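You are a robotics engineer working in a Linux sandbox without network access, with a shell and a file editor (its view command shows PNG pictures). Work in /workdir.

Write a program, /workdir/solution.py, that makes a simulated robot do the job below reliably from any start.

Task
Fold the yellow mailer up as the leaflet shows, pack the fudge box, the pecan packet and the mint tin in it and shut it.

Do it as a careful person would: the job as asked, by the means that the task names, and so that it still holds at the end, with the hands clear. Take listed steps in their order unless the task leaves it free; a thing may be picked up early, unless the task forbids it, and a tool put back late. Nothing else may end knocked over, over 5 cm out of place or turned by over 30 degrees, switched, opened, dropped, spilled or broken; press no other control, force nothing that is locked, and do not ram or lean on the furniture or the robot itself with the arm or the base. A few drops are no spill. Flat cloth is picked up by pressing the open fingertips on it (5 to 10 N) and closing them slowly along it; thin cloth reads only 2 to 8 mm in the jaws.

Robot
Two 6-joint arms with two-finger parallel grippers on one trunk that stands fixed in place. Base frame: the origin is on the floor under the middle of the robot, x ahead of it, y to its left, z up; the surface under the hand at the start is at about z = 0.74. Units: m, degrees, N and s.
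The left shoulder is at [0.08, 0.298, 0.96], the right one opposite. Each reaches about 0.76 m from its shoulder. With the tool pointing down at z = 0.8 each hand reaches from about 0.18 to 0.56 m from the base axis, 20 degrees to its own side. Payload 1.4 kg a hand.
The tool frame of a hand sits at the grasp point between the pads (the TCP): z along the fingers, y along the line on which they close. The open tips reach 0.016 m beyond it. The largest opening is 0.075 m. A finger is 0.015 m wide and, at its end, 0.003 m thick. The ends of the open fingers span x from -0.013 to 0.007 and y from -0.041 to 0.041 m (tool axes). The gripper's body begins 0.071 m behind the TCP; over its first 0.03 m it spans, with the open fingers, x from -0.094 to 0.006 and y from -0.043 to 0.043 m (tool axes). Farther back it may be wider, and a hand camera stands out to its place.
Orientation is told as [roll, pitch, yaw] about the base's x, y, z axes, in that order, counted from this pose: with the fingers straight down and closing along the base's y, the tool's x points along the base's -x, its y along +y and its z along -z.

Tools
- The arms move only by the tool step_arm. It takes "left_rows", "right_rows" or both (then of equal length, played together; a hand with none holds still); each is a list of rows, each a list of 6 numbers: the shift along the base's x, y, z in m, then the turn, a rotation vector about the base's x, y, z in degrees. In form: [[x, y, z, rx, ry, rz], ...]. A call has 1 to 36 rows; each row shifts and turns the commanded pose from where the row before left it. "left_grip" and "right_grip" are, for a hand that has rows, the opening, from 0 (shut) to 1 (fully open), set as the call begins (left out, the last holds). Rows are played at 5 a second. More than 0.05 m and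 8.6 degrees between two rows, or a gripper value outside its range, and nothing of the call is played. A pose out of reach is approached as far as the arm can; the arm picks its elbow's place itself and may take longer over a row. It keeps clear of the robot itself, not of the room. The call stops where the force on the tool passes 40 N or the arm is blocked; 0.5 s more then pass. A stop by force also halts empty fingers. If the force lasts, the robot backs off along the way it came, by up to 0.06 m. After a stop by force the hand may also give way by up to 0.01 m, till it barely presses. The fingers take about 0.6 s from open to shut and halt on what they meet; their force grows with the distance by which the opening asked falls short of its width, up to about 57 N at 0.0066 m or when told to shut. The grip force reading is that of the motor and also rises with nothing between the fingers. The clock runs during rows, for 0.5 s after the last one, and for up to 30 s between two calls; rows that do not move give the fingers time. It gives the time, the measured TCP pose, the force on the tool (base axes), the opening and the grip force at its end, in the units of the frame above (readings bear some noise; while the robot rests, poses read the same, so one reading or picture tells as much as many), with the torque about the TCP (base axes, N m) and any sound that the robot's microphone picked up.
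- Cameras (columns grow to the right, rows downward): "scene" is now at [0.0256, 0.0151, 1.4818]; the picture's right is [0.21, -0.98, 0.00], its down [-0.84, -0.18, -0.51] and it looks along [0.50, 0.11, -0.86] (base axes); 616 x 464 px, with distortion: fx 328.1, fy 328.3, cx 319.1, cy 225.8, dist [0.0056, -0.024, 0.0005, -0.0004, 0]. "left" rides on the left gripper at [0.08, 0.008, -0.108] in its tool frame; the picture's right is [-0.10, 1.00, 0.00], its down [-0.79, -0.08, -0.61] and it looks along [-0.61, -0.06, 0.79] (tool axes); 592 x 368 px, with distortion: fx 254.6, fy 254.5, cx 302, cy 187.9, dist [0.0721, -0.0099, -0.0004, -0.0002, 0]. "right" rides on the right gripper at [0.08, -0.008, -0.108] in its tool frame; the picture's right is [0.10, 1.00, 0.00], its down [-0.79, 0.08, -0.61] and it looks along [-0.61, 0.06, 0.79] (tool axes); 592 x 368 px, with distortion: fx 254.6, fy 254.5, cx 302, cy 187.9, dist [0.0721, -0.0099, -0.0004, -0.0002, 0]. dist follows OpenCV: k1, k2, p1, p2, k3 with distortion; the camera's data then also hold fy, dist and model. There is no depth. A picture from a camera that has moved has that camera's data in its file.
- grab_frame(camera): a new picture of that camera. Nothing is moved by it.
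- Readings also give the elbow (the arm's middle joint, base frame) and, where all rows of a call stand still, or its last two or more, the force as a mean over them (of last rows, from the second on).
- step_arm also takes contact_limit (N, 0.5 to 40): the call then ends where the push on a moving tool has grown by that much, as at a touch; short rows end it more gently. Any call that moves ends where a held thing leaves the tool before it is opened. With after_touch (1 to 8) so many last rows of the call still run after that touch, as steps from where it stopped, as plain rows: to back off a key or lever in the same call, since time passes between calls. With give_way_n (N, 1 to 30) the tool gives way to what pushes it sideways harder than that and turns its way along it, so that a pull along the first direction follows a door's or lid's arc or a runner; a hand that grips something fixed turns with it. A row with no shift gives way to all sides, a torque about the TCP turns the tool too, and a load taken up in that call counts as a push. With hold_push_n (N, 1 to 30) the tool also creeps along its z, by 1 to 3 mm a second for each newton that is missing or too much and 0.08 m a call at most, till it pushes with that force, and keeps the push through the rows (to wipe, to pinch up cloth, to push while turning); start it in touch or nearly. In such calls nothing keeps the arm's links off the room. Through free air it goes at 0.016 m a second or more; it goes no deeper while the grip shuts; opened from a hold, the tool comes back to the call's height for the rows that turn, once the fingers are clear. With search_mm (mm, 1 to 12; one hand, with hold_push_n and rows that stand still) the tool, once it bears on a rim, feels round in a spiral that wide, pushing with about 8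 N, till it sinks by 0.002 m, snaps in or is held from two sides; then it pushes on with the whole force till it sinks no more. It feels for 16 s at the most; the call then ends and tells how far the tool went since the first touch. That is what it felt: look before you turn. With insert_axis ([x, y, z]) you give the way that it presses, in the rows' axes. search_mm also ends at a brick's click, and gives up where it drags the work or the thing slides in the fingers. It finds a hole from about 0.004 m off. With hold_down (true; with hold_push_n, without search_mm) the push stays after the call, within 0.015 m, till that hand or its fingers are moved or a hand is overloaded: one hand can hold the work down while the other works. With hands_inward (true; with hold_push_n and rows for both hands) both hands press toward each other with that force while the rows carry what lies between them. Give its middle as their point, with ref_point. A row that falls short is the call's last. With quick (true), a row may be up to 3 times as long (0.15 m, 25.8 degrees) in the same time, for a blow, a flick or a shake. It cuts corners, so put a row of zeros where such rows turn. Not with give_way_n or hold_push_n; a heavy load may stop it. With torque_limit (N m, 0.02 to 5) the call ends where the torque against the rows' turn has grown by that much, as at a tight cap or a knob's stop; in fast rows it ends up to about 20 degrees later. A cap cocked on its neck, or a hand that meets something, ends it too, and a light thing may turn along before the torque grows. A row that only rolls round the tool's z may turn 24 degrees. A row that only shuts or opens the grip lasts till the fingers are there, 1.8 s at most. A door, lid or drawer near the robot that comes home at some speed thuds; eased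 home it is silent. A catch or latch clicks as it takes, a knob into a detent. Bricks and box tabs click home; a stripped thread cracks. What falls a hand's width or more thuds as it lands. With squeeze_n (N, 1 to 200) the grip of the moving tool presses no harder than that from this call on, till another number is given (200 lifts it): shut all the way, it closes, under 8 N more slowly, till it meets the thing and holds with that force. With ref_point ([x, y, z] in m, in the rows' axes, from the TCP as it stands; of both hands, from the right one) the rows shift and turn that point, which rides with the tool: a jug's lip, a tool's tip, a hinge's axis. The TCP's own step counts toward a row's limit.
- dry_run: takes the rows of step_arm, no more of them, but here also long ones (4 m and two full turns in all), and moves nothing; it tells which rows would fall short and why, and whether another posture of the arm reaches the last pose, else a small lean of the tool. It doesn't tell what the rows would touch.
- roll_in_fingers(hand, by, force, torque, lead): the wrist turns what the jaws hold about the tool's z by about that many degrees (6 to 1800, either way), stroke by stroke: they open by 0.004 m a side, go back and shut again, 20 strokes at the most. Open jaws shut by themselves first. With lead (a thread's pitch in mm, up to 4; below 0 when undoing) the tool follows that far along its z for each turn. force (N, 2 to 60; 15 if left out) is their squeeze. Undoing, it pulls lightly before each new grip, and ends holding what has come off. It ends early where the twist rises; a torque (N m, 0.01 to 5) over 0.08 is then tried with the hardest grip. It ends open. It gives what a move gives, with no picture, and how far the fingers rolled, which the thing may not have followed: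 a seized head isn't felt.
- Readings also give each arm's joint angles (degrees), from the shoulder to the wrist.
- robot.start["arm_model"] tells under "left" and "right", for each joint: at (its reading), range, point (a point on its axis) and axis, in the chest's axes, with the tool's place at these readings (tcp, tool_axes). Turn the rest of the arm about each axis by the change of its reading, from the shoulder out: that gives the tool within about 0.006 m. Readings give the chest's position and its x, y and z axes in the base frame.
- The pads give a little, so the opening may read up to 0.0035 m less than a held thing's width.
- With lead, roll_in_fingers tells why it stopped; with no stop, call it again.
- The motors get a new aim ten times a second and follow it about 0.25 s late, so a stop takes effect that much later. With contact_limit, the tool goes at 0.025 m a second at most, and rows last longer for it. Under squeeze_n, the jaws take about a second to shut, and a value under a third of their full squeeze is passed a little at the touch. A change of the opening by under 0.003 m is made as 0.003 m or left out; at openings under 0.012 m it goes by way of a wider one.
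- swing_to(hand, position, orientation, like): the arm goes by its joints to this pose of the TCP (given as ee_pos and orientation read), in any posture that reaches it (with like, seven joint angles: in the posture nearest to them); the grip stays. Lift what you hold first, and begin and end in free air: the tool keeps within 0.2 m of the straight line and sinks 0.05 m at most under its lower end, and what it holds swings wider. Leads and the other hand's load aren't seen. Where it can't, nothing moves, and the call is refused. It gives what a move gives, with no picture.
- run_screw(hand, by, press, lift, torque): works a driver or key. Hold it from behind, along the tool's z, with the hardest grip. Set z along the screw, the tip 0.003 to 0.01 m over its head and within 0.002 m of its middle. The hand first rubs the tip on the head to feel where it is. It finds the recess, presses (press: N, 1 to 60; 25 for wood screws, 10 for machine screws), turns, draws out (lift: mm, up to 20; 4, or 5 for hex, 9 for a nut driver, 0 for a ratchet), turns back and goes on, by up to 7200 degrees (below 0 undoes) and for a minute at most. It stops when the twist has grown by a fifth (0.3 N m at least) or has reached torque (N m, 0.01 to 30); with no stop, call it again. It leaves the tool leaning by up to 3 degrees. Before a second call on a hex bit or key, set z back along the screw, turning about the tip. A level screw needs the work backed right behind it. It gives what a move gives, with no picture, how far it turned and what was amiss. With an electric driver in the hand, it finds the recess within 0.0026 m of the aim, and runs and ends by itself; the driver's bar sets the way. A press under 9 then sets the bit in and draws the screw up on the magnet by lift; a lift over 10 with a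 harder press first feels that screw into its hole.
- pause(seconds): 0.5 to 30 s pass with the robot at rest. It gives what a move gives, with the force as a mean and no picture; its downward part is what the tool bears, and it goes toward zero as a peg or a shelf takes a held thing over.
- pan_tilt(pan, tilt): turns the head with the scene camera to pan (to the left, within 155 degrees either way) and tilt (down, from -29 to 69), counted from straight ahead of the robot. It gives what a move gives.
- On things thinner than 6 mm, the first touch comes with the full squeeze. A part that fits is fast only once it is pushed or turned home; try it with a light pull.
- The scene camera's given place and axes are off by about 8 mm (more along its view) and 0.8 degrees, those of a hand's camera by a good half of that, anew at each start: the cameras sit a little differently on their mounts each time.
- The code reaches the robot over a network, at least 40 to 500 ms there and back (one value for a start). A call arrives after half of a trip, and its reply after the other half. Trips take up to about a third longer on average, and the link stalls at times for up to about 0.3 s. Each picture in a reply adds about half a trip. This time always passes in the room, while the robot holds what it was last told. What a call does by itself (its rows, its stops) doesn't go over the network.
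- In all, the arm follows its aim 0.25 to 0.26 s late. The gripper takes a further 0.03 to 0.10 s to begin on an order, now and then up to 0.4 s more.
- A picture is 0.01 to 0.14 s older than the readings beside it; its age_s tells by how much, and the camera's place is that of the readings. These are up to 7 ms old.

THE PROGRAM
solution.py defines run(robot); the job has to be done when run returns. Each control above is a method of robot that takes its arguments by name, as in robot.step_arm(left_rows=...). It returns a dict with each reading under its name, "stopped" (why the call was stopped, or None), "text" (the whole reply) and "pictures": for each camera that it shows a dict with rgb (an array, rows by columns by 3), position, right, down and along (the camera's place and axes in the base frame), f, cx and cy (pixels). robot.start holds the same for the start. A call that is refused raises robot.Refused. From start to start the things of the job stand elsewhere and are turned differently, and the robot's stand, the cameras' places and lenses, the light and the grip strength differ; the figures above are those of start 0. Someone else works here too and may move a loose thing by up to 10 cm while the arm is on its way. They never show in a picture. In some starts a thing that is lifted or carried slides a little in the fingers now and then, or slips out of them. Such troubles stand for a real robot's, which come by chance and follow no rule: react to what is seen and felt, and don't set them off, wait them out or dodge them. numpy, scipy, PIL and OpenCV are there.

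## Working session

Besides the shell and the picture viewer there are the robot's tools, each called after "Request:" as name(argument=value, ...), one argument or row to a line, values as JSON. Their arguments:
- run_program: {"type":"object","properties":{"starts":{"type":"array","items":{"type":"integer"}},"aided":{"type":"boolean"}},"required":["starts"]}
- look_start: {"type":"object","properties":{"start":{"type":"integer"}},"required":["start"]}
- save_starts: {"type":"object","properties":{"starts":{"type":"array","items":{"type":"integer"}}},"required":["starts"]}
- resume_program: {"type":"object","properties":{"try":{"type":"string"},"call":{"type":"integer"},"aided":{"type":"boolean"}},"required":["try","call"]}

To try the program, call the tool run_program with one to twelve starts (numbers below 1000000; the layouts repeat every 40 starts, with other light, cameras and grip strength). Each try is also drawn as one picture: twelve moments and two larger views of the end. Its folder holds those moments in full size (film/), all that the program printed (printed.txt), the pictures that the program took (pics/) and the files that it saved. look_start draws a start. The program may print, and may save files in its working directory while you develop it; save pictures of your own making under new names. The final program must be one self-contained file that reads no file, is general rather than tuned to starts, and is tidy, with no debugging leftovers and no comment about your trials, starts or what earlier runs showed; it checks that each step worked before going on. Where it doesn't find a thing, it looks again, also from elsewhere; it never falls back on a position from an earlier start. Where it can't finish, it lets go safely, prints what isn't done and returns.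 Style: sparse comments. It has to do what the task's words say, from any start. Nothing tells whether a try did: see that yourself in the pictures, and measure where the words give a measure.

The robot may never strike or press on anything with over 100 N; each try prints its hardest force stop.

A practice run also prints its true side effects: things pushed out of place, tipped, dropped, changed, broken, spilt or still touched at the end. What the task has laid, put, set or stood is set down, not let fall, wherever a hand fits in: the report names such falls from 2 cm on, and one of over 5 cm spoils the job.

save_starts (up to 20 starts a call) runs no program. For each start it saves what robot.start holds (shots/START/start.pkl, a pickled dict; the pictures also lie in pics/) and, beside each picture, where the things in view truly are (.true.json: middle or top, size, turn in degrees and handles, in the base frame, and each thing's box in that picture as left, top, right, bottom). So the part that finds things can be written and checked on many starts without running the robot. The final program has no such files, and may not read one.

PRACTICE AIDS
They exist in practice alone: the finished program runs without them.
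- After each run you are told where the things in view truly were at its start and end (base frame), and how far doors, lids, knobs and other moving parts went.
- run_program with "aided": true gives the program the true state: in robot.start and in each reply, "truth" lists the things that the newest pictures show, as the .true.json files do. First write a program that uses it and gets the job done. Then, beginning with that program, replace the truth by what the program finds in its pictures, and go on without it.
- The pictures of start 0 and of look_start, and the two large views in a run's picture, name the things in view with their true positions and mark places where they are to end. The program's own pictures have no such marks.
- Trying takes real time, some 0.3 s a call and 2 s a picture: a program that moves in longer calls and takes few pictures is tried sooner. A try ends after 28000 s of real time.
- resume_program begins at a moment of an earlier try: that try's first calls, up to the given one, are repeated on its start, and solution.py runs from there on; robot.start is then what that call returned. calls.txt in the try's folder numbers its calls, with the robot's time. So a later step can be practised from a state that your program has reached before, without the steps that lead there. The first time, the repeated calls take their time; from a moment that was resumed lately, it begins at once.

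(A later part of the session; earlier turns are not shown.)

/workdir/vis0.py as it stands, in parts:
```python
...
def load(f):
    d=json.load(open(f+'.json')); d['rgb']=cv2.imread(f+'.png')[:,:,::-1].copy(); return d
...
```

```bash
cd /workdir; cat core.py
```

```text
import re

import cv2
import numpy as np
from scipy.spatial.transform import Rotation

LEFT, RIGHT = 'left', 'right'
HANDS = (LEFT, RIGHT)
OTHER = {LEFT: RIGHT, RIGHT: LEFT}
SIGN = {LEFT: -1, RIGHT: 1}
X, Y, Z = np.eye(3)
DOWN = np.diag([-1., 1., -1.])
TIP = np.array([-.002, 0, .016])
JOINTS = [0, 1, 3, 4, 5, 6]
FRICTION = np.radians([.28, 1.05, .82, .7, .7, .75])
STIFFNESS = np.array([80, 80, 80, 10, 10, 10.])


class Trouble(Exception):
    pass


class OutOfReach(Trouble):
    pass


def cos(deg):
    return np.cos(np.radians(deg))


def sin(deg):
    return np.sin(np.radians(deg))


def wrap(deg, period=360):
    return (deg + period / 2) % period - period / 2


def unit(v):
    return np.asarray(v, float) / np.linalg.norm(v)


def rotation(v):
    return cv2.Rodrigues(np.asarray(v, float))[0]


def turn(axis, deg):
    return rotation(np.radians(deg) * np.asarray(axis, float))


def rotvec(R):
    v = np.array([R[2, 1] - R[1, 2], R[0, 2] - R[2, 0], R[1, 0] - R[0, 1]]) / 2
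    s = np.linalg.norm(v)
    return v if s < 1e-9 else v * np.arctan2(s, (np.trace(R) - 1) / 2) / s


class Chain:
    """An arm's kinematics; error holds its joints' offsets and the shift and turn of its shoulder."""

    def __init__(self, start, name, error=np.zeros(12)):
        model = start['arm_model'][name]
        chest = np.array(start['chest axes']).T
        C, shoulder = rotation(error[9:]) @ chest, np.array(model['point'][0])
        origin = start['chest position'] + chest @ shoulder + error[6:9]
        self.q0 = np.radians(np.array(model['at'])[JOINTS]) - error[:6]
        self.low, self.high = np.radians(np.array(model['range'])[JOINTS]).T
        self.points = (np.array(model['point'])[JOINTS] - shoulder) @ C.T + origin
        self.axes = [unit(C @ a) for a in np.array(model['axis'])[JOINTS]]
        self.R0 = Rotation.from_matrix(C @ np.array(model['tool_axes']).T).as_matrix()
        self.tip0 = C @ (model['tcp'] - shoulder) + origin + self.R0 @ TIP

    def forward(self, q):
        R, t, axes, points = np.eye(3), np.zeros(3), [], []
        for axis, point, angle in zip(self.axes, self.points, q - self.q0):
            axes.append(R @ axis)
            points.append(R @ point + t)
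            R = R @ rotation(axis * angle)
            t = points[-1] - R @ point
        tip = R @ self.tip0 + t
        return tip, R @ self.R0, np.array(axes), np.cross(axes, tip - points)

    def solve(self, tip, R, q, slack=0.):
        for _ in range(50):
            p, Rq, axes, levers = self.forward(q)
            error = np.r_[tip - p, .2 * rotvec(R @ Rq.T)]
            if error @ error < 1e-10:
                break
            J = np.hstack([levers, .2 * axes])
            dq = np.linalg.solve(J @ J.T + 1e-5 * np.eye(6), J @ error)
            q = np.clip(q + dq * min(1, .4 / np.abs(dq).max()), self.low - slack, self.high + slack)
        return q, np.linalg.norm(error)


class Arm:
    """One arm as its motors read and as it really stands, and the aim that it was last given."""

    def __init__(self, start, name):
        self.name = name
        self.read = self.real = Chain(start, name)
        self.command = self.pose(start)
        self.q, self.drag, self.force = self.joints(start), np.zeros(6), np.zeros(6)

    def pose(self, reply):
        R = Rotation.from_euler('xyz', reply[self.name + '_orientation'], degrees=True).as_matrix() @ DOWN
        return np.array(reply[self.name + '_ee_pos']), R

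    def joints(self, reply):
        p, R = self.pose(reply)
        return self.read.solve(p + R @ TIP, R, np.radians(np.array(reply[self.name + '_joint angles'])[JOINTS]), .1)[0]

    def place(self, q=None):
        return self.real.forward(self.q if q is None else q)[:2]

    def posture(self, tip, R):
        for seed in (self.q, np.radians([0, 40, 80, 40, 90, 0]), np.radians([0, 40, 60, 40, 90 + 40 * SIGN[self.name], 0])):
            q, error = self.real.solve(tip, R, seed)
            if error < 5e-4:
                return q
        raise OutOfReach(f'the {self.name} hand cannot reach {np.round(tip, 3)}')

    def aim(self, q, drag, force):
        """The TCP command that holds posture q against the joints' friction and pushes with this force."""
        axes, levers = self.real.forward(q)[2:]
        q = q + FRICTION * drag + np.hstack([levers, axes]) @ force / STIFFNESS
        tip, R = self.read.forward(np.clip(q, self.read.low + .002, self.read.high - .002))[:2]
        return tip - R @ TIP, R


class Body:
    """Moves the fingertips along waypoints (tip, axes, force); None keeps what was."""

    def __init__(self, robot):
        self.robot = robot
        self.reply = robot.start
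        self.arm = {h: Arm(robot.start, h) for h in HANDS}

    def call(self, name, **args):
        reply = getattr(self.robot, name)(**args)
        self.reply = {**self.reply, **reply}
        return self.reply

    def felt(self, hand):
        arm = self.arm[hand]
        return arm.place(arm.joints(self.reply))

    def tip(self, hand):
        return self.felt(hand)[0]

    def trace(self, hand, waypoints, step):
        arm = self.arm[hand]
        q, (tip, R), force, track = arm.q, arm.place(), arm.force, []
        for waypoint in waypoints:
            goal = [old if new is None else np.array(new, float) for new, old in zip(list(waypoint) + [None] * 2, (tip, R, force))]
            swing, goal[2] = rotvec(goal[1] @ R.T), np.r_[goal[2], 0, 0, 0][:6]
            n = int(max(np.linalg.norm(goal[0] - tip) / step, np.linalg.norm(swing) / .1, np.linalg.norm(goal[2] - force) / 3) - .01) + 1
            for u in np.arange(1, n + 1) / n:
                q, error = arm.real.solve(tip + u * (goal[0] - tip), rotation(u * swing) @ R, q)
                if error > 1e-3:
                    raise OutOfReach(f'the {hand} hand cannot reach {np.round(goal[0], 3)}')
                track.append((q, force + u * (goal[2] - force)))
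            tip, R, force = goal
        return track

    def move(self, hand, *waypoints, step=.03, hold=0, **options):
        return self.play({hand: self.trace(hand, waypoints, step)}, hold, **{(f'{hand}_grip' if k == 'grip' else k): v for k, v in options.items()})

    def swing(self, hand, tip, R):
        """The way to a pose by the joints, as a track."""
        arm = self.arm[hand]
        goal = arm.posture(tip, R)
        start, R0 = arm.place()
        n = int(max(np.abs(goal - arm.q).max() / .13, np.linalg.norm(tip - start) / .04, np.linalg.norm(rotvec(R @ R0.T)) / .12)) + 1
        return [(arm.q + (goal - arm.q) * k / n, np.zeros(6)) for k in range(1, n + 1)]

    def play(self, tracks, hold=0, **options):
        length = max(map(len, tracks.values())) + hold
        states = {h: [(self.arm[h].q, self.arm[h].drag, self.arm[h].force, self.arm[h].command)] for h in tracks}
        for i in range(length):
            new = {}
            for h, track in tracks.items():
                q, force = track[min(i, len(track) - 1)]
                last = states[h][-1]
                drag = np.clip(last[1] + (q - last[0]) / np.radians(.15), -1, 1)
                p, R = self.arm[h].aim(q, drag, force)
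                new[h] = q, drag, force, p - last[3][0], rotvec(R @ last[3][1].T)
            parts = int(max(max(np.linalg.norm(s[3]) / .049, np.linalg.norm(s[4]) / .146) for s in new.values())) + 1
            for h, (q, drag, force, shift, swing) in new.items():
                for _ in range(parts):
                    p, R = states[h][-1][3]
                    states[h].append((q, drag, force, (p + shift / parts, rotation(swing / parts) @ R)))
        count = len(next(iter(states.values()))) - 1
        for first in range(0, count, 36):
            last = min(first + 36, count)
            for h, track in states.items():
                poses = [s[3] for s in track[first:last + 1]]
                options[h + '_rows'] = [np.r_[b[0] - a[0], np.degrees(rotvec(b[1] @ a[1].T))].tolist() for a, b in zip(poses, poses[1:])]
                arm = self.arm[h]
                arm.q, arm.drag, arm.force, arm.command = track[last]
            self.call('step_arm', **options)
            if self.reply['stopped']:
                raise Trouble(self.reply['stopped'])
        return self.reply
```

```bash
cd /workdir; cat see.py
```

```text
from core import *
from scipy.ndimage import map_coordinates

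TABLE = .74
MM = .001
HALF = 1.35
FINGER = (0, .01, .002), (.05, .052, .02), (.075, .105, .035), (.095, .105, .04)


def mirrored(half):
    return half + [(-x, y) for x, y in half[::-1]]


def make_panels():
    """Each panel's parent, a point and the direction of its crease, and its outline, in mm on the flat blank."""
    panels = {
        'base': (None, (0, 0), X, mirrored([(93.4, -54), (93.4, 54)])),
        'front': ('base', (0, -54), -X, mirrored([(4, -108.6), (9, -112.5), (11, -119), (90, -119), (90, -54)])),
        'back': ('base', (0, 54), X, mirrored([(90, 54), (90, 119)])),
        'lid': ('back', (0, 119), X, mirrored([(82, 119), (82, 223.7)])),
        'flap': ('lid', (0, 223.7), X, mirrored([(77, 223.7), (77, 264), (74.6, 273), (68, 279.4), (59, 281.8)]))}
    ear = [(90, 57), (136, 57), (138.3, 60), (138.3, 104), (116, 117), (90, 117.5)]
    wing = [(82, 121), (95, 124), (110, 134), (125, 150), (137.7, 168), (137.7, 199), (82, 216.5)]
    for side, s in SIGN.items():
        for name, parent, outline in (
                ('front ear', 'front', [(x, -y) for x, y in ear]), ('back ear', 'back', ear), ('wing', 'lid', wing),
                ('wall', 'base', [(93.4, -55.4), (158.3, -55.4), (158.3, 55.4), (93.4, 55.4)]),
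                ('rim', side + ' wall', [(158.3, -50.8), (165.1, -50.8), (165.1, 50.8), (158.3, 50.8)]),
                ('liner', side + ' rim', [(165.1, -50.8), (228, -49.5), (228, 49.5), (165.1, 50.8)])):
            panels[f'{side} {name}'] = parent, (s * outline[0][0], 0), -s * Y, [(s * x, y) for x, y in outline]
    for name, (parent, point, axis, outline) in panels.items():
        order = 1 if cv2.contourArea(np.float32(outline), True) > 0 else -1
        panels[name] = parent, np.r_[point, 0.], axis, np.c_[outline[::order], np.zeros(len(outline))]
    return panels


PANELS = make_panels()


def fold(angles):
    """Each panel's axes and origin in the mailer's frame."""
    frames = {'base': (np.eye(3), HALF * Z)}
    for name, (parent, point, axis, _) in PANELS.items():
        if parent:
            (R, t), bend = frames[parent], turn(axis, angles.get(name, 0))
            frames[name] = R @ bend, t + R @ (point - bend @ point)
    return frames


def border(outline, step=4):
    """Points along an outline, with the outward directions."""
    points, normals = [], []
    for a, b in zip(outline, np.roll(outline, -1, 0)):
        n = max(1, int(np.linalg.norm(b - a) / step))
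        points += [a + (b - a) * (k + .5) / n for k in range(n)]
        normals += [np.cross(unit(b - a), Z)] * n
    return np.array(points), np.array(normals)


BORDERS = {name: border(panel[3]) for name, panel in PANELS.items()}


def least_squares(residuals, x, rounds=3):
    for _ in range(rounds):
        r = residuals(x)
        J = np.array([residuals(x + 1e-5 * e) - r for e in np.eye(len(x))]).T / 1e-5
        w = (1 + r ** 2 / 4) ** -.5
        x = x - np.linalg.lstsq(J * w[:, None], r * w, rcond=None)[0]
    return x


class View:
    """A picture with its camera."""

    def __init__(self, picture):
        self.rgb = picture['rgb']
        self.p = np.array(picture['position'], float)
        self.R = Rotation.from_matrix(np.array([picture[k] for k in ('right', 'down', 'along')]).T).as_matrix()
        self.told = self.p, self.R
        self.K = np.array([[picture['f'], 0, picture['cx']], [0, picture.get('fy', picture['f']), picture['cy']], [0, 0, 1.]])
        self.dist = np.array(picture.get('dist', [0] * 5), float)
        r, g, b = np.moveaxis(self.rgb.astype(np.float32), 2, 0)
        self.yellow = np.minimum(r, 1.4 * g) - b
        self.share = self.yellow / (np.maximum(r, g) + 12)
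        self.hidden = np.zeros(r.shape, np.uint8)

    def project(self, points):
        c = (points - self.p) @ self.R
        x, y = np.moveaxis(c[..., :2] / np.maximum(c[..., 2:], .001), -1, 0)
        k1, k2, p1, p2, k3 = self.dist
        r = np.minimum(x * x + y * y, 3)
        gain = 1 + r * (k1 + r * (k2 + r * k3))
        bent = np.stack([x * gain + 2 * p1 * x * y + p2 * (r + 2 * x * x), y * gain + 2 * p2 * x * y + p1 * (r + 2 * y * y)], -1)
        return np.clip(bent * np.diag(self.K)[:2] + self.K[:2, 2], -3000, 3000)

    def on_plane(self, pixels, z):
        flat = cv2.undistortPoints(np.array(pixels, float).reshape(-1, 1, 2), self.K, self.dist).reshape(-1, 2)
        rays = np.c_[flat, np.ones(len(flat))] @ self.R.T
        return self.p + rays * (z - self.p[2]) / rays[:, 2:]

    def sample(self, image, pixels, outside=0):
        return map_coordinates(image, [pixels[..., 1], pixels[..., 0]], order=1, cval=outside, output=np.float32)

    def clear(self, pixels):
        return self.sample(self.hidden, pixels, 1) == 0

    def hide_hand(self, tip, R, width, margin=8):
        mask = np.zeros_like(self.hidden)
        parts = [[(x, y, -up) for up in (.078, .11) for x in (-.105, .006) for y in (-.055, .055)]]
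        for s in (-1, 1):
            parts.append([point for up, back, thick in FINGER for point in ((.005, s * width / 2, -up), (.005, s * (width / 2 + thick), -up), (-back, s * width / 2, -up))])
        for part in parts:
            cv2.fillConvexPoly(mask, cv2.convexHull(np.int32(self.project(tip + np.array(part) @ R.T))), 1)
        self.hidden |= cv2.dilate(mask, np.ones((2 * margin + 1,) * 2))

    def apex(self, near):
        """Where a fingertip ends in front of the card, close to that pixel."""
        u, v = np.meshgrid(near[0] + np.arange(-30, 30, .25), near[1] + np.arange(-26, 26, .25))
        yellow = self.sample(self.yellow, np.stack([u, v], -1))
        card = self.sample(self.share, np.stack([u, v], -1)) > .45
        if card.mean() < .5:
            return None
        level = cv2.blur(yellow * card, (41, 41)) / (cv2.blur(np.float32(card), (41, 41)) + 1e-6)
        labels = cv2.connectedComponents(np.uint8(yellow <= np.maximum(.55 * level, 15)))[1]
        finger = labels == np.bincount(labels[-1][labels[-1] > 0], minlength=2)[1:].argmax() + 1
        if not finger.any():
            return None
        top = v[finger].min()
        end, stem = finger & (v < top + 1.5), finger & (abs(v - top - 6) < .5)
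        if top < v.min() + 2 or not stem.any() or np.ptp(u[stem]) > 14 or abs(u[stem].mean() - u[end].mean()) > 4:
            return None
        return np.array([u[end].mean(), top])


def flat_shape(yaw, cell=4, size=300):
    image = np.zeros((2 * size // cell + 1,) * 2, np.float32)
    for panel in PANELS.values():
        cv2.fillPoly(image, [np.int32((panel[3] @ turn(Z, yaw).T + size)[:, :2] / cell * 16)], 1, shift=4)
    return image


def find_blank(view, middle, reach, yaws, cell=4):
    """The place and turn at which the flat blank covers the yellow best, and the share of it that is seen yellow."""
    span = MM * cell * np.arange(-((reach + 300) // cell), (reach + 300) // cell + 1)
    x, y = np.meshgrid(middle[0] + span, middle[1] + span)
    pixels = view.project(np.stack([x, y, np.full(x.shape, TABLE + .0027)], -1))
    evidence = np.float32(np.where(view.sample(view.share, pixels) > .42, 1, -.4) * view.clear(pixels))
    best = -np.inf,
    for yaw in yaws:
        shape = flat_shape(yaw, cell)
        _, score, _, (i, j) = cv2.minMaxLoc(cv2.matchTemplate(evidence, shape, cv2.TM_CCORR))
        best = max(best, (score / shape.sum(), x[0, i + 300 // cell], y[j + 300 // cell, 0], yaw))
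    return np.array([best[1], best[2], TABLE]), best[3], best[0]


def flat_outline():
    shape = flat_shape(0, 1)
    points, normals = map(np.concatenate, zip(*BORDERS.values()))
    outside = [shape[tuple(np.int32(np.round(points + d * normals + 300))[:, 1::-1].T)] == 0 for d in (2, 4, 6)]
    free = np.all(outside, 0)
    return points[free] + 2 * HALF * Z, normals[free]


OUTLINE = flat_outline()


def match_outline(view, points, normals, reach):
    """For points of the card's outline: the nearby edge of the yellow, its direction, and which were found."""
    pixels = view.project(points)
    along = view.project(points + MM * np.cross(Z, normals)) - pixels
    scale = np.linalg.norm(along, axis=1) + 1e-9
    across = along[:, ::-1] * [1, -1] / scale[:, None]
    across *= np.sign(((view.project(points + MM * normals) - pixels) * across).sum(1))[:, None]
    steps = np.arange(-reach - 3, reach + 3.1, .5)
    line = pixels[:, None] + across[:, None] * steps[:, None]
    yellow, share = view.sample(view.yellow, line), view.sample(view.share, line)
    rows = np.arange(len(points))[:, None]
    window = (yellow[:, 4:-8] - yellow[:, 8:-4]).argmax(1)[:, None] + np.arange(1, 12)
    slope = yellow[rows, window]
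    offset = steps[window[:, 0]] + .5 * np.clip((slope - slope[:, -1:]) / (slope[:, :1] - slope[:, -1:] + .001), 0, 1).sum(1) - .25
    found = (share[rows, window][:, 0] > .45) & (share[rows, window][:, -1] < .3) & view.clear(line[rows, window]).all(1) & view.clear(pixels)
    return pixels + across * offset[:, None], across * np.sqrt(np.minimum(scale, 1))[:, None], found


def place_camera(view, t, R):
    """Moves the camera to where it sees the flat blank as pictured; tells how much of the outline fits."""
    points, normals = t + MM * OUTLINE[0] @ R.T, OUTLINE[1] @ R.T
    p, axes, x = view.p, view.R, np.zeros(6)

    def residuals(x):
        view.p, view.R = p + .02 * x[:3], rotation(.05 * x[3:]) @ axes
        return np.r_[((view.project(points[found]) - edge[found]) * across[found]).sum(1) / max(.5, reach / 4), x]
    for reach in (20, 20, 12, 8, 4, 3):
        edge, across, found = match_outline(view, points, normals, reach)
        x = least_squares(residuals, x)
        misfit = residuals(x)[:-6]
    return int((abs(misfit) < 2.5).sum())
```

```bash
cd /workdir; cat sight.py; cat steps.py; cat dbg.py
```

```text
from see import *


def hand_axes(back, camera):
    """Tool axes from the direction fingertip to wrist and the side on which the camera is to be."""
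    z = -unit(back)
    x = unit(camera - z * (z @ camera))
    return np.array([x, np.cross(z, x), z]).T


def slope(elevation, azimuth):
    return np.array([cos(elevation) * cos(azimuth), cos(elevation) * sin(azimuth), sin(elevation)])


class Sight(Body):
    """Keeps the mailer's frame (t, R), and fits the arms and cameras to pictures of the flat blank."""

    def __init__(self, robot):
        super().__init__(robot)
        self.start = {key: robot.start[key] for key in ('arm_model', 'chest axes', 'chest position')}
        self.error = {h: np.zeros(18) for h in HANDS}
        self.shots, self.layings, self.scene_error = [], [], (np.zeros(3), np.eye(3))

    def mount(self, hand, error):
        """A hand camera's place and axes, seen from the fingertips."""
        s = -SIGN[hand]
        along = unit([-.609, -.06 * s, .791])
        right = unit(np.cross([-.787, -.078 * s, -.612], along))
        return [.08, .0078 * s, -.1083] - TIP + error[12:15], rotation(error[15:]) @ np.array([right, np.cross(along, right), along]).T

    def look(self, camera):
        view = View(self.call('grab_frame', camera=camera)['pictures'][camera])
        if camera == 'scene':
            view.p, view.R = view.p + self.scene_error[0], self.scene_error[1] @ view.R
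            return view
        arm = self.arm[camera]
        place, axes = self.mount(camera, np.zeros(18))
        view.q = arm.read.solve(view.p - view.R @ axes.T @ place, view.R @ axes.T, arm.joints(self.reply), .1)[0]
        view.tip, view.tool = arm.place(view.q)
        place, axes = self.mount(camera, self.error[camera])
        view.p, view.R = view.tip + view.tool @ place, view.tool @ axes
        return view

    def away(self, *hands):
        self.play({h: self.swing(h, np.array([.25, -SIGN[h] * .45, 1.]), turn(Y, -20) @ DOWN) for h in hands or HANDS})

    def vantage(self, hand, target, back, camera, distance):
        """A pose from which the hand's camera sees the target past the fingertips."""
        R = hand_axes(back, camera)
        tip = target - distance * R @ unit([-.082, 0, .124])
        return tip, R

    def shoot(self, hand):
        view, width = self.look(hand), self.reply[hand + '_grip_width']
        corners = [np.array([.0065, s * (width / 2 + .001), 0]) for s in ((-1, 1) if width > .01 else (0,))]
        tips = [(corner, view.apex(view.project(view.tip + view.tool @ corner))) for corner in corners]
        view.hide_hand(view.tip, view.tool, width)
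        t, yaw, _ = find_blank(view, self.t, 48, self.yaw() + np.arange(-8, 9, 2))
        R = turn(Z, yaw)
        if place_camera(view, t, R) < 80:
            return False
        self.shots.append(dict(hand=hand, q=view.q, laying=len(self.layings) - 1, p=R.T @ (view.p - t), R=R.T @ view.R,
                               lens=(view.K, view.dist), tips=[tip for tip in tips if tip[1] is not None]))
        self.adjust()
        return True

    def yaw(self):
        return np.degrees(np.arctan2(self.R[1, 0], self.R[0, 0]))

    def adjust(self):
        spread = np.r_[[.035] * 6, [.003] * 3, [.009] * 3, [.007] * 3, [.008] * 3]
        lens = View.__new__(View)

        def unpack(x):
            errors = dict(zip(HANDS, x[:36].reshape(2, 18) * spread))
            return errors, [(t + [.02 * a, .02 * b, 0], turn(Z, yaw + 3 * c)) for (t, yaw), (a, b, c) in zip(self.layings, x[36:].reshape(-1, 3))]

        def residuals(x):
            errors, layings = unpack(x)
            chains, parts = {h: Chain(self.start, h, errors[h][:12]) for h in HANDS}, [x / 1.5]
            for shot in self.shots:
                tip, tool = chains[shot['hand']].forward(shot['q'])[:2]
                t, R = layings[shot['laying']]
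                (lens.p, lens.R), (lens.K, lens.dist) = self.mount(shot['hand'], errors[shot['hand']]), shot['lens']
                seen = R @ shot['R'] @ lens.R.T
                parts += [(t + R @ shot['p'] - seen @ lens.p - tip) / .002, rotvec(seen @ tool.T) / .008]
                parts += [(lens.project(corner) - pixel) / .7 for corner, pixel in shot['tips']]
            return np.concatenate(parts)
        self.error, layings = unpack(least_squares(residuals, np.zeros(36 + 3 * len(self.layings)), 5))
        self.t, self.R = layings[-1]
        for h in HANDS:
            self.arm[h].real = Chain(self.start, h, self.error[h][:12])

    def survey(self, poses):
        """Finds the flat blank from above, then fits both arms and all cameras to it."""
        self.away()
        scene = self.look('scene')
        self.t, yaw, share = find_blank(scene, (.42, 0), 320, range(0, 360, 4))
        if share < .7:
            raise Trouble('the flat mailer is not in sight')
        self.R = turn(Z, yaw)
        self.layings.append((self.t, yaw))
        for hand in HANDS:
            s = -SIGN[hand]
            for elevation, azimuth, camera, distance in poses:
                for pull in (0, .04, .08, .12):
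                    target = self.t + self.R @ [0, .02, 0] + pull * unit((self.arm[hand].real.points[0] - self.t) * [1, 1, 0])
                    try:
                        self.play({hand: self.swing(hand, *self.vantage(hand, target, slope(elevation, s * azimuth), slope(0, s * camera), distance))}, 3, **{hand + '_grip': 1})
                    except OutOfReach:
                        continue
                    self.shoot(hand)
                    break
            self.away(hand)
        place_camera(scene, self.t, self.R)
        self.scene_error = scene.p - scene.told[0], scene.R @ scene.told[1].T
from sight import *


class Job(Sight):
    def point(self, side, x, y, z):
        """A point of the mailer's frame in mm, with x toward that side."""
        return self.t + MM * self.vector(side, x, y, z)

    def vector(self, side, x, y, z):
        return self.R @ [SIGN[side] * x, y, z]

    def axes(self, side, elevation, azimuth, camera=(0, -1, 0)):
        return hand_axes(self.vector(side, *slope(elevation, azimuth)), self.vector(side, *camera))

    def homeward(self, hand, tip):
        return unit((self.arm[hand].real.points[0] - tip) * [1, 1, 0])

    def hover(self, hand, tip, R, grip=0, above=.04):
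        self.play({hand: self.swing(hand, tip + above * Z, R)}, **{hand + '_grip': grip})

    def touch(self, hand, tip, R, force):
        """Sets the fingertips down at that point and presses."""
        self.hover(hand, tip, R)
        self.move(hand, (tip + .007 * Z,), step=.02, hold=1)
        self.move(hand, (tip - .004 * Z, None, -2 * Z), (None, None, -force * Z), step=.004, hold=1)
        self.say('touch', hand)

    def pin(self, hand, tip, R, force=8):
        self.touch(hand, tip, R, force)

    def unpin(self, hand, up=.05):
        self.arm[hand].q = self.arm[hand].joints(self.reply)
        self.move(hand, (None, None, 0 * Z), (self.tip(hand) + up * Z,))

    def flip(self, hand, edge, inward, radius, R, angle):
        """Raises a flat panel by its edge; returns the way of the fingertip as a function of the angle."""
        self.touch(hand, edge - .011 * inward, R, 2)
        start = self.tip(hand)
        home = self.homeward(hand, edge)
        way = unit(inward - home * min(0, home @ inward))
        goal = start + way * ((edge - start) @ inward + .001) / (way @ inward)
        self.move(hand, (start - .001 * Z, None, -2 * Z), (goal - .001 * Z, None, 2 * way - 2 * Z), (None, None, 3 * inward - 2 * Z), step=.004, hold=1)
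        self.say('edge', hand)
        hinge = self.tip(hand) + radius * inward

        def arc(a):
            r = radius - .002 - .012 * np.clip((a - 45) / 35, 0, 1)
            out, up = Z * sin(a) - inward * cos(a), Z * cos(a) + inward * sin(a)
            return hinge + r * out, None, -3 * out * np.clip((80 - a) / 35, 0, 1) + 1.5 * up
        self.move(hand, *map(arc, np.linspace(3, 40, 6)), step=.01)
        self.say('40', hand)
        self.move(hand, *map(arc, np.linspace(48, angle, int((angle - 48) / 9) + 2)), step=.01, hold=1)
        self.say('flipped', hand)
        return arc

    def raise_ear(self, hand, side, angle):
        self.pin(OTHER[hand], self.point(side, -40, 85, 3), self.axes(OTHER[side], 65, -50))
        inward = self.vector(side, -1, 0, 0)
        arc = self.flip(hand, self.point(side, 138.5, 82, 0), inward, .048, self.axes(side, 76, 0), angle)
        self.move(hand, (arc(angle)[0] - .05 * inward, None, 0 * Z), (arc(angle)[0] - .06 * inward + .04 * Z,))
        self.say('off', hand)

    def raise_back(self, hand):
        pin = OTHER[hand]
        self.pin(pin, self.point(pin, 55, -25, 3), self.axes(pin, 38, -15))

        def way(a, x, f=0):
            tip = self.point(hand, x, 54 + 40 * cos(a) + 4 * sin(a), max(0, 2 + 40 * sin(a) - 4 * cos(a)))
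            R = self.axes(hand, np.interp(a, [0, 20, 40, 60, 80, 100, 135], [36, 32, 25, 22, 22, 26, 32]), np.interp(a, [40, 100], [-15, 5]))
            return tip, R, self.vector(hand, -f, 0, 0)
        self.hover(hand, *way(0, 145)[:2])
        self.move(hand, (self.point(hand, 145, 94, 6),), step=.02, hold=2)
        self.move(hand, (self.point(hand, 112, 94, 4),), step=.008)
        self.say('under', hand)
        self.move(hand, way(0, 94, 2), step=.004, hold=1)
        self.say('hook', hand)
        for A in ((5, 10, 15, 20), (30, 40, 50), (60, 70, 80), (90, 100, 110), (120, 128, 136)):
            self.move(hand, *[way(a, np.interp(a, [5, 30], [94, 78]), np.interp(a, [20, 50], [2, 0])) for a in A], step=.01, hold=1)
            self.say(f'back {A[-1]}', hand, pin)
        self.call('pause', seconds=10)
        self.say('dwell')
        self.move(hand, *[way(a, 78) for a in (120, 100, 80, 62)], step=.02)
        self.move(hand, (way(62, 170)[0],), (way(62, 190)[0] + .05 * Z,))
        self.say('free')
import sys,pickle,glob,os
from core import *
from dev import tsum
np.set_printoptions(precision=4,suppress=True,linewidth=200)
def readlog(d):
    f=open(sorted(glob.glob(f'/workdir/runs/{d}*/log.pkl'))[0],'rb'); o=[]
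    while True:
        try: o.append(pickle.load(f))
        except EOFError: return o
class Dbg:
    def dinit(s,resume=None):
        s.n=0; s.log=open('log.pkl','wb'); s.fake=type(s.robot).__name__=='Fake'
        if resume:
            L=readlog(resume[0]); last=[e for e in L if e['n']<=resume[1]][-1]
            pickle.dump(last,s.log)
            s.__dict__.update(last['d']); s.n=resume[1]
            for a in s.arm.values(): a.force=np.r_[a.force,0,0,0][:6]
            if s.fake:
                for h in HANDS: s.robot.c[h]=list(s.arm[h].command); s.robot.q[h]=s.arm[h].q
    def dump(s,name='state',a=None):
        d={k:v for k,v in s.__dict__.items() if k not in('robot','log','n','fake')}; d['reply']={k:v for k,v in s.reply.items() if k!='pictures'}
        pickle.dump(dict(n=s.n,name=name,args=a,d=d),s.log); s.log.flush()
    def call(s,name,**a):
        T={t['name']:t for t in s.reply.get('truth',[])}
        if name!='grab_frame' and s.n: s.dump() if False else None
        r=super().call(name,**a); s.n+=1
        s.dump(name,a)
        if name=='grab_frame' and not s.fake:
            p=r['pictures'][a['camera']]; pickle.dump(p,open(f"p{s.n:03d}_{a['camera']}.pkl",'wb'))
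        ex=' '.join(l for l in r['text'].split('\n') if not l.startswith(('time','left_','right_','chest','head','left joints','right joints')))
        if ex.strip() and name!='grab_frame': print(f'  <{s.n}>',ex[:200])
        return r
    def say(s,tag,*hs):
        o=f'[{s.n}] {tag} '
        for h in hs:
            t=s.tip(h); e=s.arm[h].place()[0]-t; F=np.array(s.reply[h+'_force'])
            if hasattr(s,'R'): t,e,F=s.R.T@(t-s.t),s.R.T@e,s.R.T@F
            o+=f'{h[0]}{np.round(t*1e3).astype(int)} e{np.round(e*1e3).astype(int)} F{np.round(F).astype(int)} w{s.reply[h+"_grip_width"]*1e3:.1f}/{s.reply[h+"_gripper_force"]:.0f} '.replace('  ',' ').replace('  ',' ').replace('[ ','[')
        print(o,'|',tsum(s.reply)); s.dump()
    def truthpose(s):
        for t in s.reply.get('truth',[]):
            if t['name']=='yellow mailer': return np.array([*t['centre'][:2],.74]),turn(Z,t['yaw'])
    def setgauge(s):
        if s.truthpose(): t,R=s.truthpose(); G=s.R@R.T; s.gauge=(s.t-G@t,G)
    def truthframe(s):
        if s.truthpose(): t,R=s.truthpose(); s.t,s.R=s.gauge[0]+s.gauge[1]@t,s.gauge[1]@R
```

```bash
cd /workdir; cat old/span2.py; cat tmp/scan1.py; cat tmp/reach1.py; cat geo.py; cat fake.py; cat mont.py; cat solution.py; sed -n 1,114p dev.py | grep -n "def tsum" -A14
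```

```text
import sys; sys.path.insert(0,'/workdir')
from dbg import *
from steps import *
class B(Dbg,Job):
    def span(s,hand,hinge,inward,length,camera,d=.008,gap=.008,N=12,sq=8,top=34,rate=6,lean=12):
        w0=min(.075,length+d+gap)
        axis=np.cross(Z,inward)
        R0=hand_axes(Z*cos(lean)+camera*sin(lean),camera)
        inner=hinge+d*inward+(.0007+.006*sin(abs(lean)))*Z
        def pose(a,w,n=N):
            T=turn(axis,a); lever=T@inward*(w/2+.0015)
            return inner+.0015*inward-lever,T@R0,np.r_[-n*Z,np.cross(lever,-n*Z)]
        a0=-np.degrees(.0035/w0)
        tip,R,_=pose(a0,w0)
        s.hover(hand,tip,R,grip=w0/.075); s.move(hand,(tip+.011*Z,),step=.02,hold=1)
        s.move(hand,pose(a0,w0,1),pose(a0,w0),step=.004,hold=1)
        for k in range(4):
            s.move(hand,pose(a0,length+d),step=.002,hold=6,grip=(length-.012)/.075,squeeze_n=sq); s.say('caught',hand)
            w=s.reply[hand+'_grip_width']
            s.move(hand,*[pose(a,w) for a in np.linspace(0,top,int(top/rate)+1)],step=.01); s.say(f'rolled',hand)
            held=s.reply[hand+'_gripper_force']>2
            s.move(hand,pose(top,w0),pose(a0,w0),grip=w0/.075,step=.01,hold=1); s.say('back',hand)
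            if held: break
        s.move(hand,pose(a0,length),step=.002,hold=3,grip=0,squeeze_n=14); s.say('caught',hand)
        s.move(hand,pose(20,length*.8),step=.004,hold=1); s.say('roll',hand)
        for i in range(3):
            w=s.reply[hand+'_grip_width']
            s.move(hand,pose(10 if i==0 else 0,w*.5),step=.004,hold=3); s.say('close',hand)
        s.move(hand,(s.tip(hand)+.002*Z,None,0*Z),squeeze_n=200,grip=0,hold=4); s.say('pinch',hand)
def run(robot):
    b=B(robot); b.dinit(('023',25)); b.setgauge()
    h=LEFT
    b.span(h,b.point(h,90,82,0),b.vector(h,-1,0,0),.0483,b.vector(h,0,-1,0))
    tip,R=b.arm[h].place()
    b.move(h,(tip+[-.03,-.06,0],),step=.015,hold=1); b.say('drag',h)
    c=b.t+[-.03,-.06,0]; tip,R=b.arm[h].place()
    for A in ((10,20,30,40),(30,20,10,0)):
        b.move(h,*[(c+turn(Z,a)@(tip-c),turn(Z,a)@R) for a in A],step=.02,hold=1); b.say('rot',h)
    b.truthframe()
    c=b.point(h,0,54,1.35); ax=b.R@X
    for A in ((10,20,),(30,40,)):
        b.move(h,*[(c+turn(ax,a)@(tip-c),turn(ax,a)@R,-1*Z) for a in A],step=.02,hold=1); b.say('lift',h)
    b.call('pause',seconds=2); b.say('wait',h)
    b.call('grab_frame',camera='scene')
import sys; sys.path.insert(0,'/workdir'); sys.path.insert(0,'/workdir/tmp')
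from reach1 import *
import geo
L=readlog('034_start3'); e=[e for e in L if e['n']==68][0]; a=e['d']['arm']['right']; print('guard',np.degrees(a.q).round(),a.place()[0],a.place()[1].round(2), e['d']['reply']['right_elbow'])
print(np.array(st['arm_model']['left']['point']),st['arm_model']['left']['tcp'])
def ear_pose(side,end,a,e,beta=27,rho=24,r=40):
    s=SIGN[side]; w='back' if end>0 else 'front'
    R,t=fold({w:a,f'{side} {w} ear':e})[f'{side} {w} ear']
    return (t+R@[s*(90+rho),end*(54+r),0])*MM,hand_axes(R@[s*cos(beta),end*sin(beta),0],R@[0,-end,0])
PATH=[(0,52),(15,52),(30,48),(45,36),(60,22),(75,10),(90,0),(115,0),(140,0)]
if __name__=='__main__':
  for beta,r in((27,40),(22,40),(32,36)):
    print(beta,r,[int(geo.pts(*ear_pose(LEFT,1,a,e,beta,r=r),0.003)[:,2].min()*1e3) for a,e in PATH])
  for end in(1,-1):
    for xc in(.30,.34,.38,.42):
      for yc in (0,.06):
        o=[]
        for yaw in range(-40,50,10):
            Rm=turn(Z,yaw-90); m=[]
            for a,e in PATH:
                p,R=ear_pose(LEFT,end,a,e); p=Rm@p+[xc,yc,.74]; R=Rm@R
                mg,q=margin(LEFT,p,R)
                w=p-.2*R[:,2]
                m.append('x' if mg<0 else 'j' if mg<8 or q[2]<35 else 'b' if w[0]<.17 and w[1]<.25 else '.')
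            o.append(''.join(m))
        print(end,xc,yc,' '.join(o))
import sys; sys.path.insert(0,'/workdir')
from dbg import *
from steps import *
st=pickle.load(open('/workdir/shots/0/start.pkl','rb'))
A={h:Arm(st,h) for h in HANDS}
def margin(h,tip,R):
    try: q=A[h].posture(tip,R)
    except OutOfReach: return -1,None
    c=A[h].real; return np.degrees(np.minimum(q-c.low,c.high-q).min()),np.degrees(q).round()
if __name__=='__main__':
  for p in((.485,.2),(.46,.09),(.42,.09),(.40,.165),(.33,.04)):
    for lean in(0,15):
        print(p,lean,[ (a,margin(LEFT,np.array([*p,.743]),turn(X,a)@turn(Y,-lean)@DOWN)[1]) for a in(0,30,45)])
  print('front')
  for x in(.30,.33,.36,.39):
    for lean in(0,15):
        print(x,lean,[ (a,margin(LEFT,np.array([x,.04,.743]),turn(Y,a)@turn(X,-lean)@turn(Z,-90)@DOWN)[1]) for a in(-50,0,30,45)])
import numpy as np, pickle, cv2
from kin import *
from model import PAN, frames
TIP=np.array([-0.002,0,0.016])
def sdf(P,tip,R,w=0):
    t=(P-tip)@R+TIP; x,y,u=t[...,0],np.abs(t[...,1]),.016-t[...,2]
    xs=-np.interp(u,[0,.055,.072],[.010,.055,.105]); th=np.interp(u,[0,.03,.05,.075,.095],[.002,.0095,.018,.035,.04])
    m=np.maximum
    f=m(m(m(x-.004,(xs-x)*.78),m((y-w/2-th)*.93,w/2-y)),m(-u,u-.095))
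    b=m(m(m(x-.006,-.1-x),y-.048),m(.085-u,u-.125))
    c=m(np.hypot(x+.044,y)-.035,m(.11-u,u-.24))
    cam=np.sqrt((x-.083)**2+y**2+(u-.128)**2)-.022
    st=m(np.hypot(y,u-.128)-.006,m(-x,x-.083))
    return np.minimum.reduce([f,b,c,cam,st])
def cloud(w=0):
    g=np.stack(np.meshgrid(np.arange(-.11,.11,.004),np.arange(-.084,.085,.004),np.arange(-.228,.017,.004),indexing='ij'),-1).reshape(-1,3)
    d=sdf(g,TIP,np.eye(3),w); return g[(d<=0.0005)&(d>-.004)]-TIP
_C={}
def pts(tip,R,w=0):
    if w not in _C: _C[w]=cloud(w)
    return tip+_C[w]@R.T
def _grid(poly):
    lo,hi=poly.min(0),poly.max(0); o=[]
    for x in np.arange(lo[0]+.001,hi[0],.004):
        for y in np.arange(lo[1]+.001,hi[1],.004):
            if cv2.pointPolygonTest((poly*1e3).astype(np.float32),(x*1e3,y*1e3),False)>=0: o.append((x,y,0))
    for a,b in zip(poly,np.roll(poly,-1,0)):
        n=int(np.linalg.norm(b-a)/.002)+1; o+=[(*(a+(b-a)*k/n),0) for k in range(n)]
    return np.array(o)
G={n:_grid(p['poly']) for n,p in PAN.items()}
def clear(ang,tip,R,w=0,names=None):
    F=frames(ang,t=np.array([0,0,.00135])); return {n:sdf(G[n]@F[n][0].T+F[n][1],tip,R,w).min()*1e3-1.35 for n in names or PAN}
def hand(el,az,c=(0,-1,0),s=1):
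    e,a=np.radians([el,az]); m=np.array([s,1,1]); z=-np.array([np.cos(e)*np.cos(a),np.cos(e)*np.sin(a),np.sin(e)])*m
    x=np.array(c,float)*m; x-=z*(x@z); x/=np.linalg.norm(x); return np.array([x,np.cross(z,x),z]).T
st=pickle.load(open('/workdir/shots/0/start.pkl','rb')); KK={1:Kin(st,'right'),-1:Kin(st,'left')}
RM=np.array([[0,1,0],[-1,0,0],[0,0,1.]])
def reach(tip,R,s=1,M=(.38,0,.74)):
    K=KK[s]; Rb=RM@R; p=RM@tip+M-Rb@TIP; best=None
    for q0 in (np.radians([0,40,80,40,90,0]),np.radians([-s*10,40,60,40,90+s*40,0]),np.radians([-s*10,40,60,40,90-s*40,0])):
        q,e=K.ik(p,Rb,q0)
        if e<1e-4: return np.degrees(np.minimum(q-K.lim[:,0],K.lim[:,1]-q).min()),np.degrees(q).round()
    return -99,None
import pickle,numpy as np
from dev import *
class Fake:
    fake=True
    class Refused(Exception): pass
    def __init__(s,start=0):
        s.start=pickle.load(open(f'/workdir/shots/{start}/start.pkl','rb')); s.last=dict(s.start)
        s.K={h:Kin(s.start,h) for h in H}; s.q={h:s.K[h].q0.copy() for h in H}
        s.c={h:list(s.K[h].fk(s.q[h])) for h in H}; s.t=0
    def rep(s):
        r=dict(s.last); r['stopped']=None; r['text']=''; r['time']=s.t
        for h in H:
            p,R=s.K[h].fk(s.q[h]); r[h+'_ee_pos']=list(p); r[h+'_orientation']=list(R2ori(R))
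            a=np.zeros(7); a[J]=np.degrees(s.q[h]); r[h+'_joint angles']=list(a)
        s.last=r; return r
    def step_arm(s,**k):
        for h in H:
            if h+'_grip' in k: s.last[h+'_grip_width']=.075*k[h+'_grip']; s.last[h+'_gripper_force']=5
            for row in k.get(h+'_rows',[]):
                s.c[h]=[s.c[h][0]+row[:3],Rot.from_rotvec(row[3:],degrees=True).as_matrix()@s.c[h][1]]
                s.q[h]=s.K[h].ik(*s.c[h],s.q[h])[0]
        s.t+=.5+.2*max(len(k.get(h+'_rows',[])) for h in H)
        return s.rep()
    def grab_frame(s,camera): return dict(pictures={camera:s.start['pictures'][camera]},text='')
    def pause(s,seconds): s.t+=seconds; return s.rep()
if __name__=='__main__':
    import runpy,os,sys
    os.chdir('/workdir/tmp'); f=Fake(int(sys.argv[1]) if len(sys.argv)>1 else 0); runpy.run_path('/workdir/solution.py')['run'](f); print('ok t',f.t)
import sys,glob
from PIL import Image,ImageDraw
# usage: mont.py out cols scale files...
out,cols,sc=sys.argv[1],int(sys.argv[2]),float(sys.argv[3])
fs=sys.argv[4:]
ims=[]
for f in fs:
    m=Image.open(f).convert('RGB')
    if f.endswith('left.png') or f.endswith('right.png'): m=m.rotate(180)
    m=m.resize((int(m.width*sc),int(m.height*sc)),Image.LANCZOS)
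    ImageDraw.Draw(m).text((3,3),f.split('/')[-1],fill=(0,255,0)); ims.append(m)
w=max(m.width for m in ims);h=max(m.height for m in ims)
W=Image.new('RGB',(w*cols,h*((len(ims)+cols-1)//cols)))
for i,m in enumerate(ims): W.paste(m,((i%cols)*w,(i//cols)*h))
W.save(out)
import sys; sys.path.insert(0,'/workdir')
from dbg import *
from steps import *
import time
class B(Dbg,Job):
    pass
def run(robot):
    b=B(robot); b.dinit(('037',40)); h=LEFT
    b.arm[h].q=b.arm[h].joints(b.reply); b.truthframe(); tip,R=b.arm[h].place()
    b.move(h,(tip,R,0*Z),grip=1,hold=4); b.say('open',h)
    R=b.axes(h,90,0); p=b.point(h,90,85,22)
    b.move(h,(p+.03*Z,R),(p,),hold=2)
    for n in (0,1,2,4,10):
        b.move(h,(p,),grip=0,hold=4); b.say('shut',h); t0=time.time()
        for i in range(n): b.call('pause',seconds=30)
        b.move(h,(p,),grip=1,hold=5); b.say(f'open after {n*30} real {time.time()-t0:.0f}',h)
    for i in range(3): b.call('pause',seconds=30); b.say('wait')
    for a in (60,40,20,0,-20):
        R=b.axes(h,max(a,45),0); q=b.point(h,90+22*cos(a),85,max(8,22*sin(a)))
        b.move(h,(p,),grip=0,hold=3); b.move(h,(q,R),hold=4); b.say(f'bent {a}',h); b.move(h,(p,b.axes(h,90,0)),grip=1,hold=4); b.say('open',h)
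        if a<50: break
13:def tsum(r):
14-    s=''
15-    T={t['name']:t for t in r.get('truth',[])}
16-    m=T.get('yellow mailer')
17-    if m: s+=f"M{m['centre']} y{m['yaw']:.0f} t{m['tilt']} "
18-    for n,k in SH.items():
19-        t=T.get('yellow mailer '+n)
20-        if t and abs(t['now'])>=1: s+=f"{k}={t['now']:.0f} "
21-    return s
22-from kin import *
23-def readlog(d):
24-    import glob
25-    f=open(glob.glob(f'/workdir/runs/{d}*/log.pkl')[0],'rb'); o=[]
26-    while True:
27-        try: o.append(pickle.load(f))
```

View /workdir/start0/pics/000_scene.png

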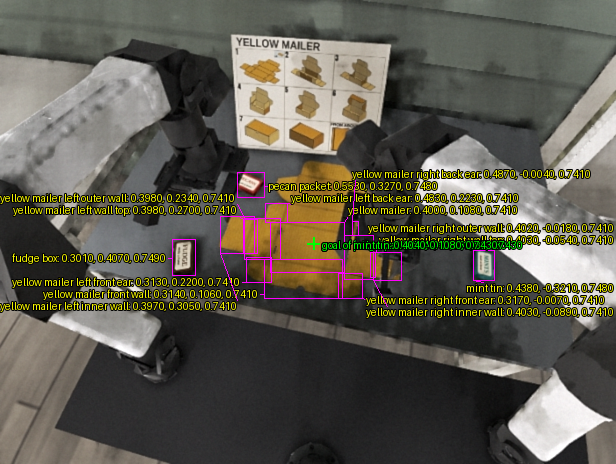

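```bash
cd /workdir; python3 - <<'E'
import json,glob
f=glob.glob('shots/0/pics/*scene*.true.json')[0]
for t in json.load(open(f)) if isinstance(json.load(open(f)),list) else json.load(open(f))['things']:
    if any(k in t['name'] for k in('left back ear','front wall','left inner','left wall top','left outer','lid','flap','left wing','fudge','leaflet')) or t['name']=='yellow mailer': print({k:v for k,v in t.items() if k not in('box',)})
E
sed -n 1,12p dev.py; ls runs/038_start0 runs/038_start0/film | head -30
```

```text
{'name': 'yellow mailer', 'centre': [0.4, 0.108, 0.741], 'size': [0.186, 0.108, 0.003], 'yaw': -89.0, 'tilt': 0, 'foot_top_z': [0.74, 0.743]}
{'name': 'fudge box', 'centre': [0.301, 0.407, 0.749], 'size': [0.085, 0.048, 0.018], 'yaw': -158.0, 'tilt': 0, 'foot_top_z': [0.74, 0.758]}
{'name': 'yellow mailer front wall', 'centre': [0.314, 0.106, 0.741], 'moves': 'turns', 'axis': [-0.02, 1.0, 0.0], 'pivot': [0.346, 0.107, 0.741], 'now': 0.0, 'shut_open': [90.0, 0.0]}
{'name': 'yellow mailer left wall top', 'centre': [0.398, 0.27, 0.741], 'moves': 'turns', 'axis': [1.0, 0.02, 0.0], 'pivot': [0.398, 0.266, 0.741], 'now': 0.0, 'shut_open': [90.0, 0.0]}
{'name': 'yellow mailer left inner wall', 'centre': [0.397, 0.305, 0.741], 'handles': [[0.397, 0.329, 0.741]], 'moves': 'turns', 'axis': [1.0, 0.02, 0.0], 'pivot': [0.398, 0.273, 0.741], 'now': 0.0, 'shut_open': [90.0, 0.0]}
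{'name': 'yellow mailer left outer wall', 'centre': [0.398, 0.234, 0.741], 'moves': 'turns', 'axis': [1.0, 0.02, 0.0], 'pivot': [0.399, 0.201, 0.741], 'now': -0.0, 'shut_open': [90.0, 0.0]}
{'name': 'yellow mailer left back ear', 'centre': [0.483, 0.223, 0.741], 'handles': [[0.479, 0.241, 0.741]], 'moves': 'turns', 'axis': [1.0, 0.02, 0.0], 'pivot': [0.486, 0.199, 0.741], 'now': 0.0, 'shut_open': [90.0, 0.0]}
import numpy as np, time, json, pickle, os
from scipy.spatial.transform import Rotation as Rot
np.set_printoptions(precision=4,suppress=True,linewidth=200)
R0=np.diag([-1.,1,-1])
H=('left','right')
def ori2R(o): return Rot.from_euler('xyz',o,degrees=True).as_matrix()@R0
def R2ori(R): return Rot.from_matrix(R@R0).as_euler('xyz',degrees=True)
def rv(R): return Rot.from_matrix(R).as_rotvec(degrees=True)
def rot(axis,deg): return Rot.from_rotvec(np.array(axis,float)/np.linalg.norm(axis)*np.radians(deg)).as_matrix()
X,Y,Z=np.eye(3)
TIP=np.array([-0.002,0,0.016])
SH={'front wall':'F','back wall':'B','left front ear':'lfe','right front ear':'rfe','left back ear':'lbe','right back ear':'rbe','left outer wall':'lo','left wall top':'lt','left inner wall':'li','right outer wall':'ro','right wall top':'rt','right inner wall':'ri','lid':'L','left lid wing':'lw','right lid wing':'rw','tuck flap':'T'}
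runs/038_start0:
calls.txt
film
film.png
log.pkl
printed.txt
solution.py

runs/038_start0/film:
00_60s.png
01_71s.png
02_92s.png
03_103s.png
04_199s.png
05_265s.png
06_361s.png
07_422s.png
08_514s.png
09_575s.png
10_700s.png
11_739s.png
```

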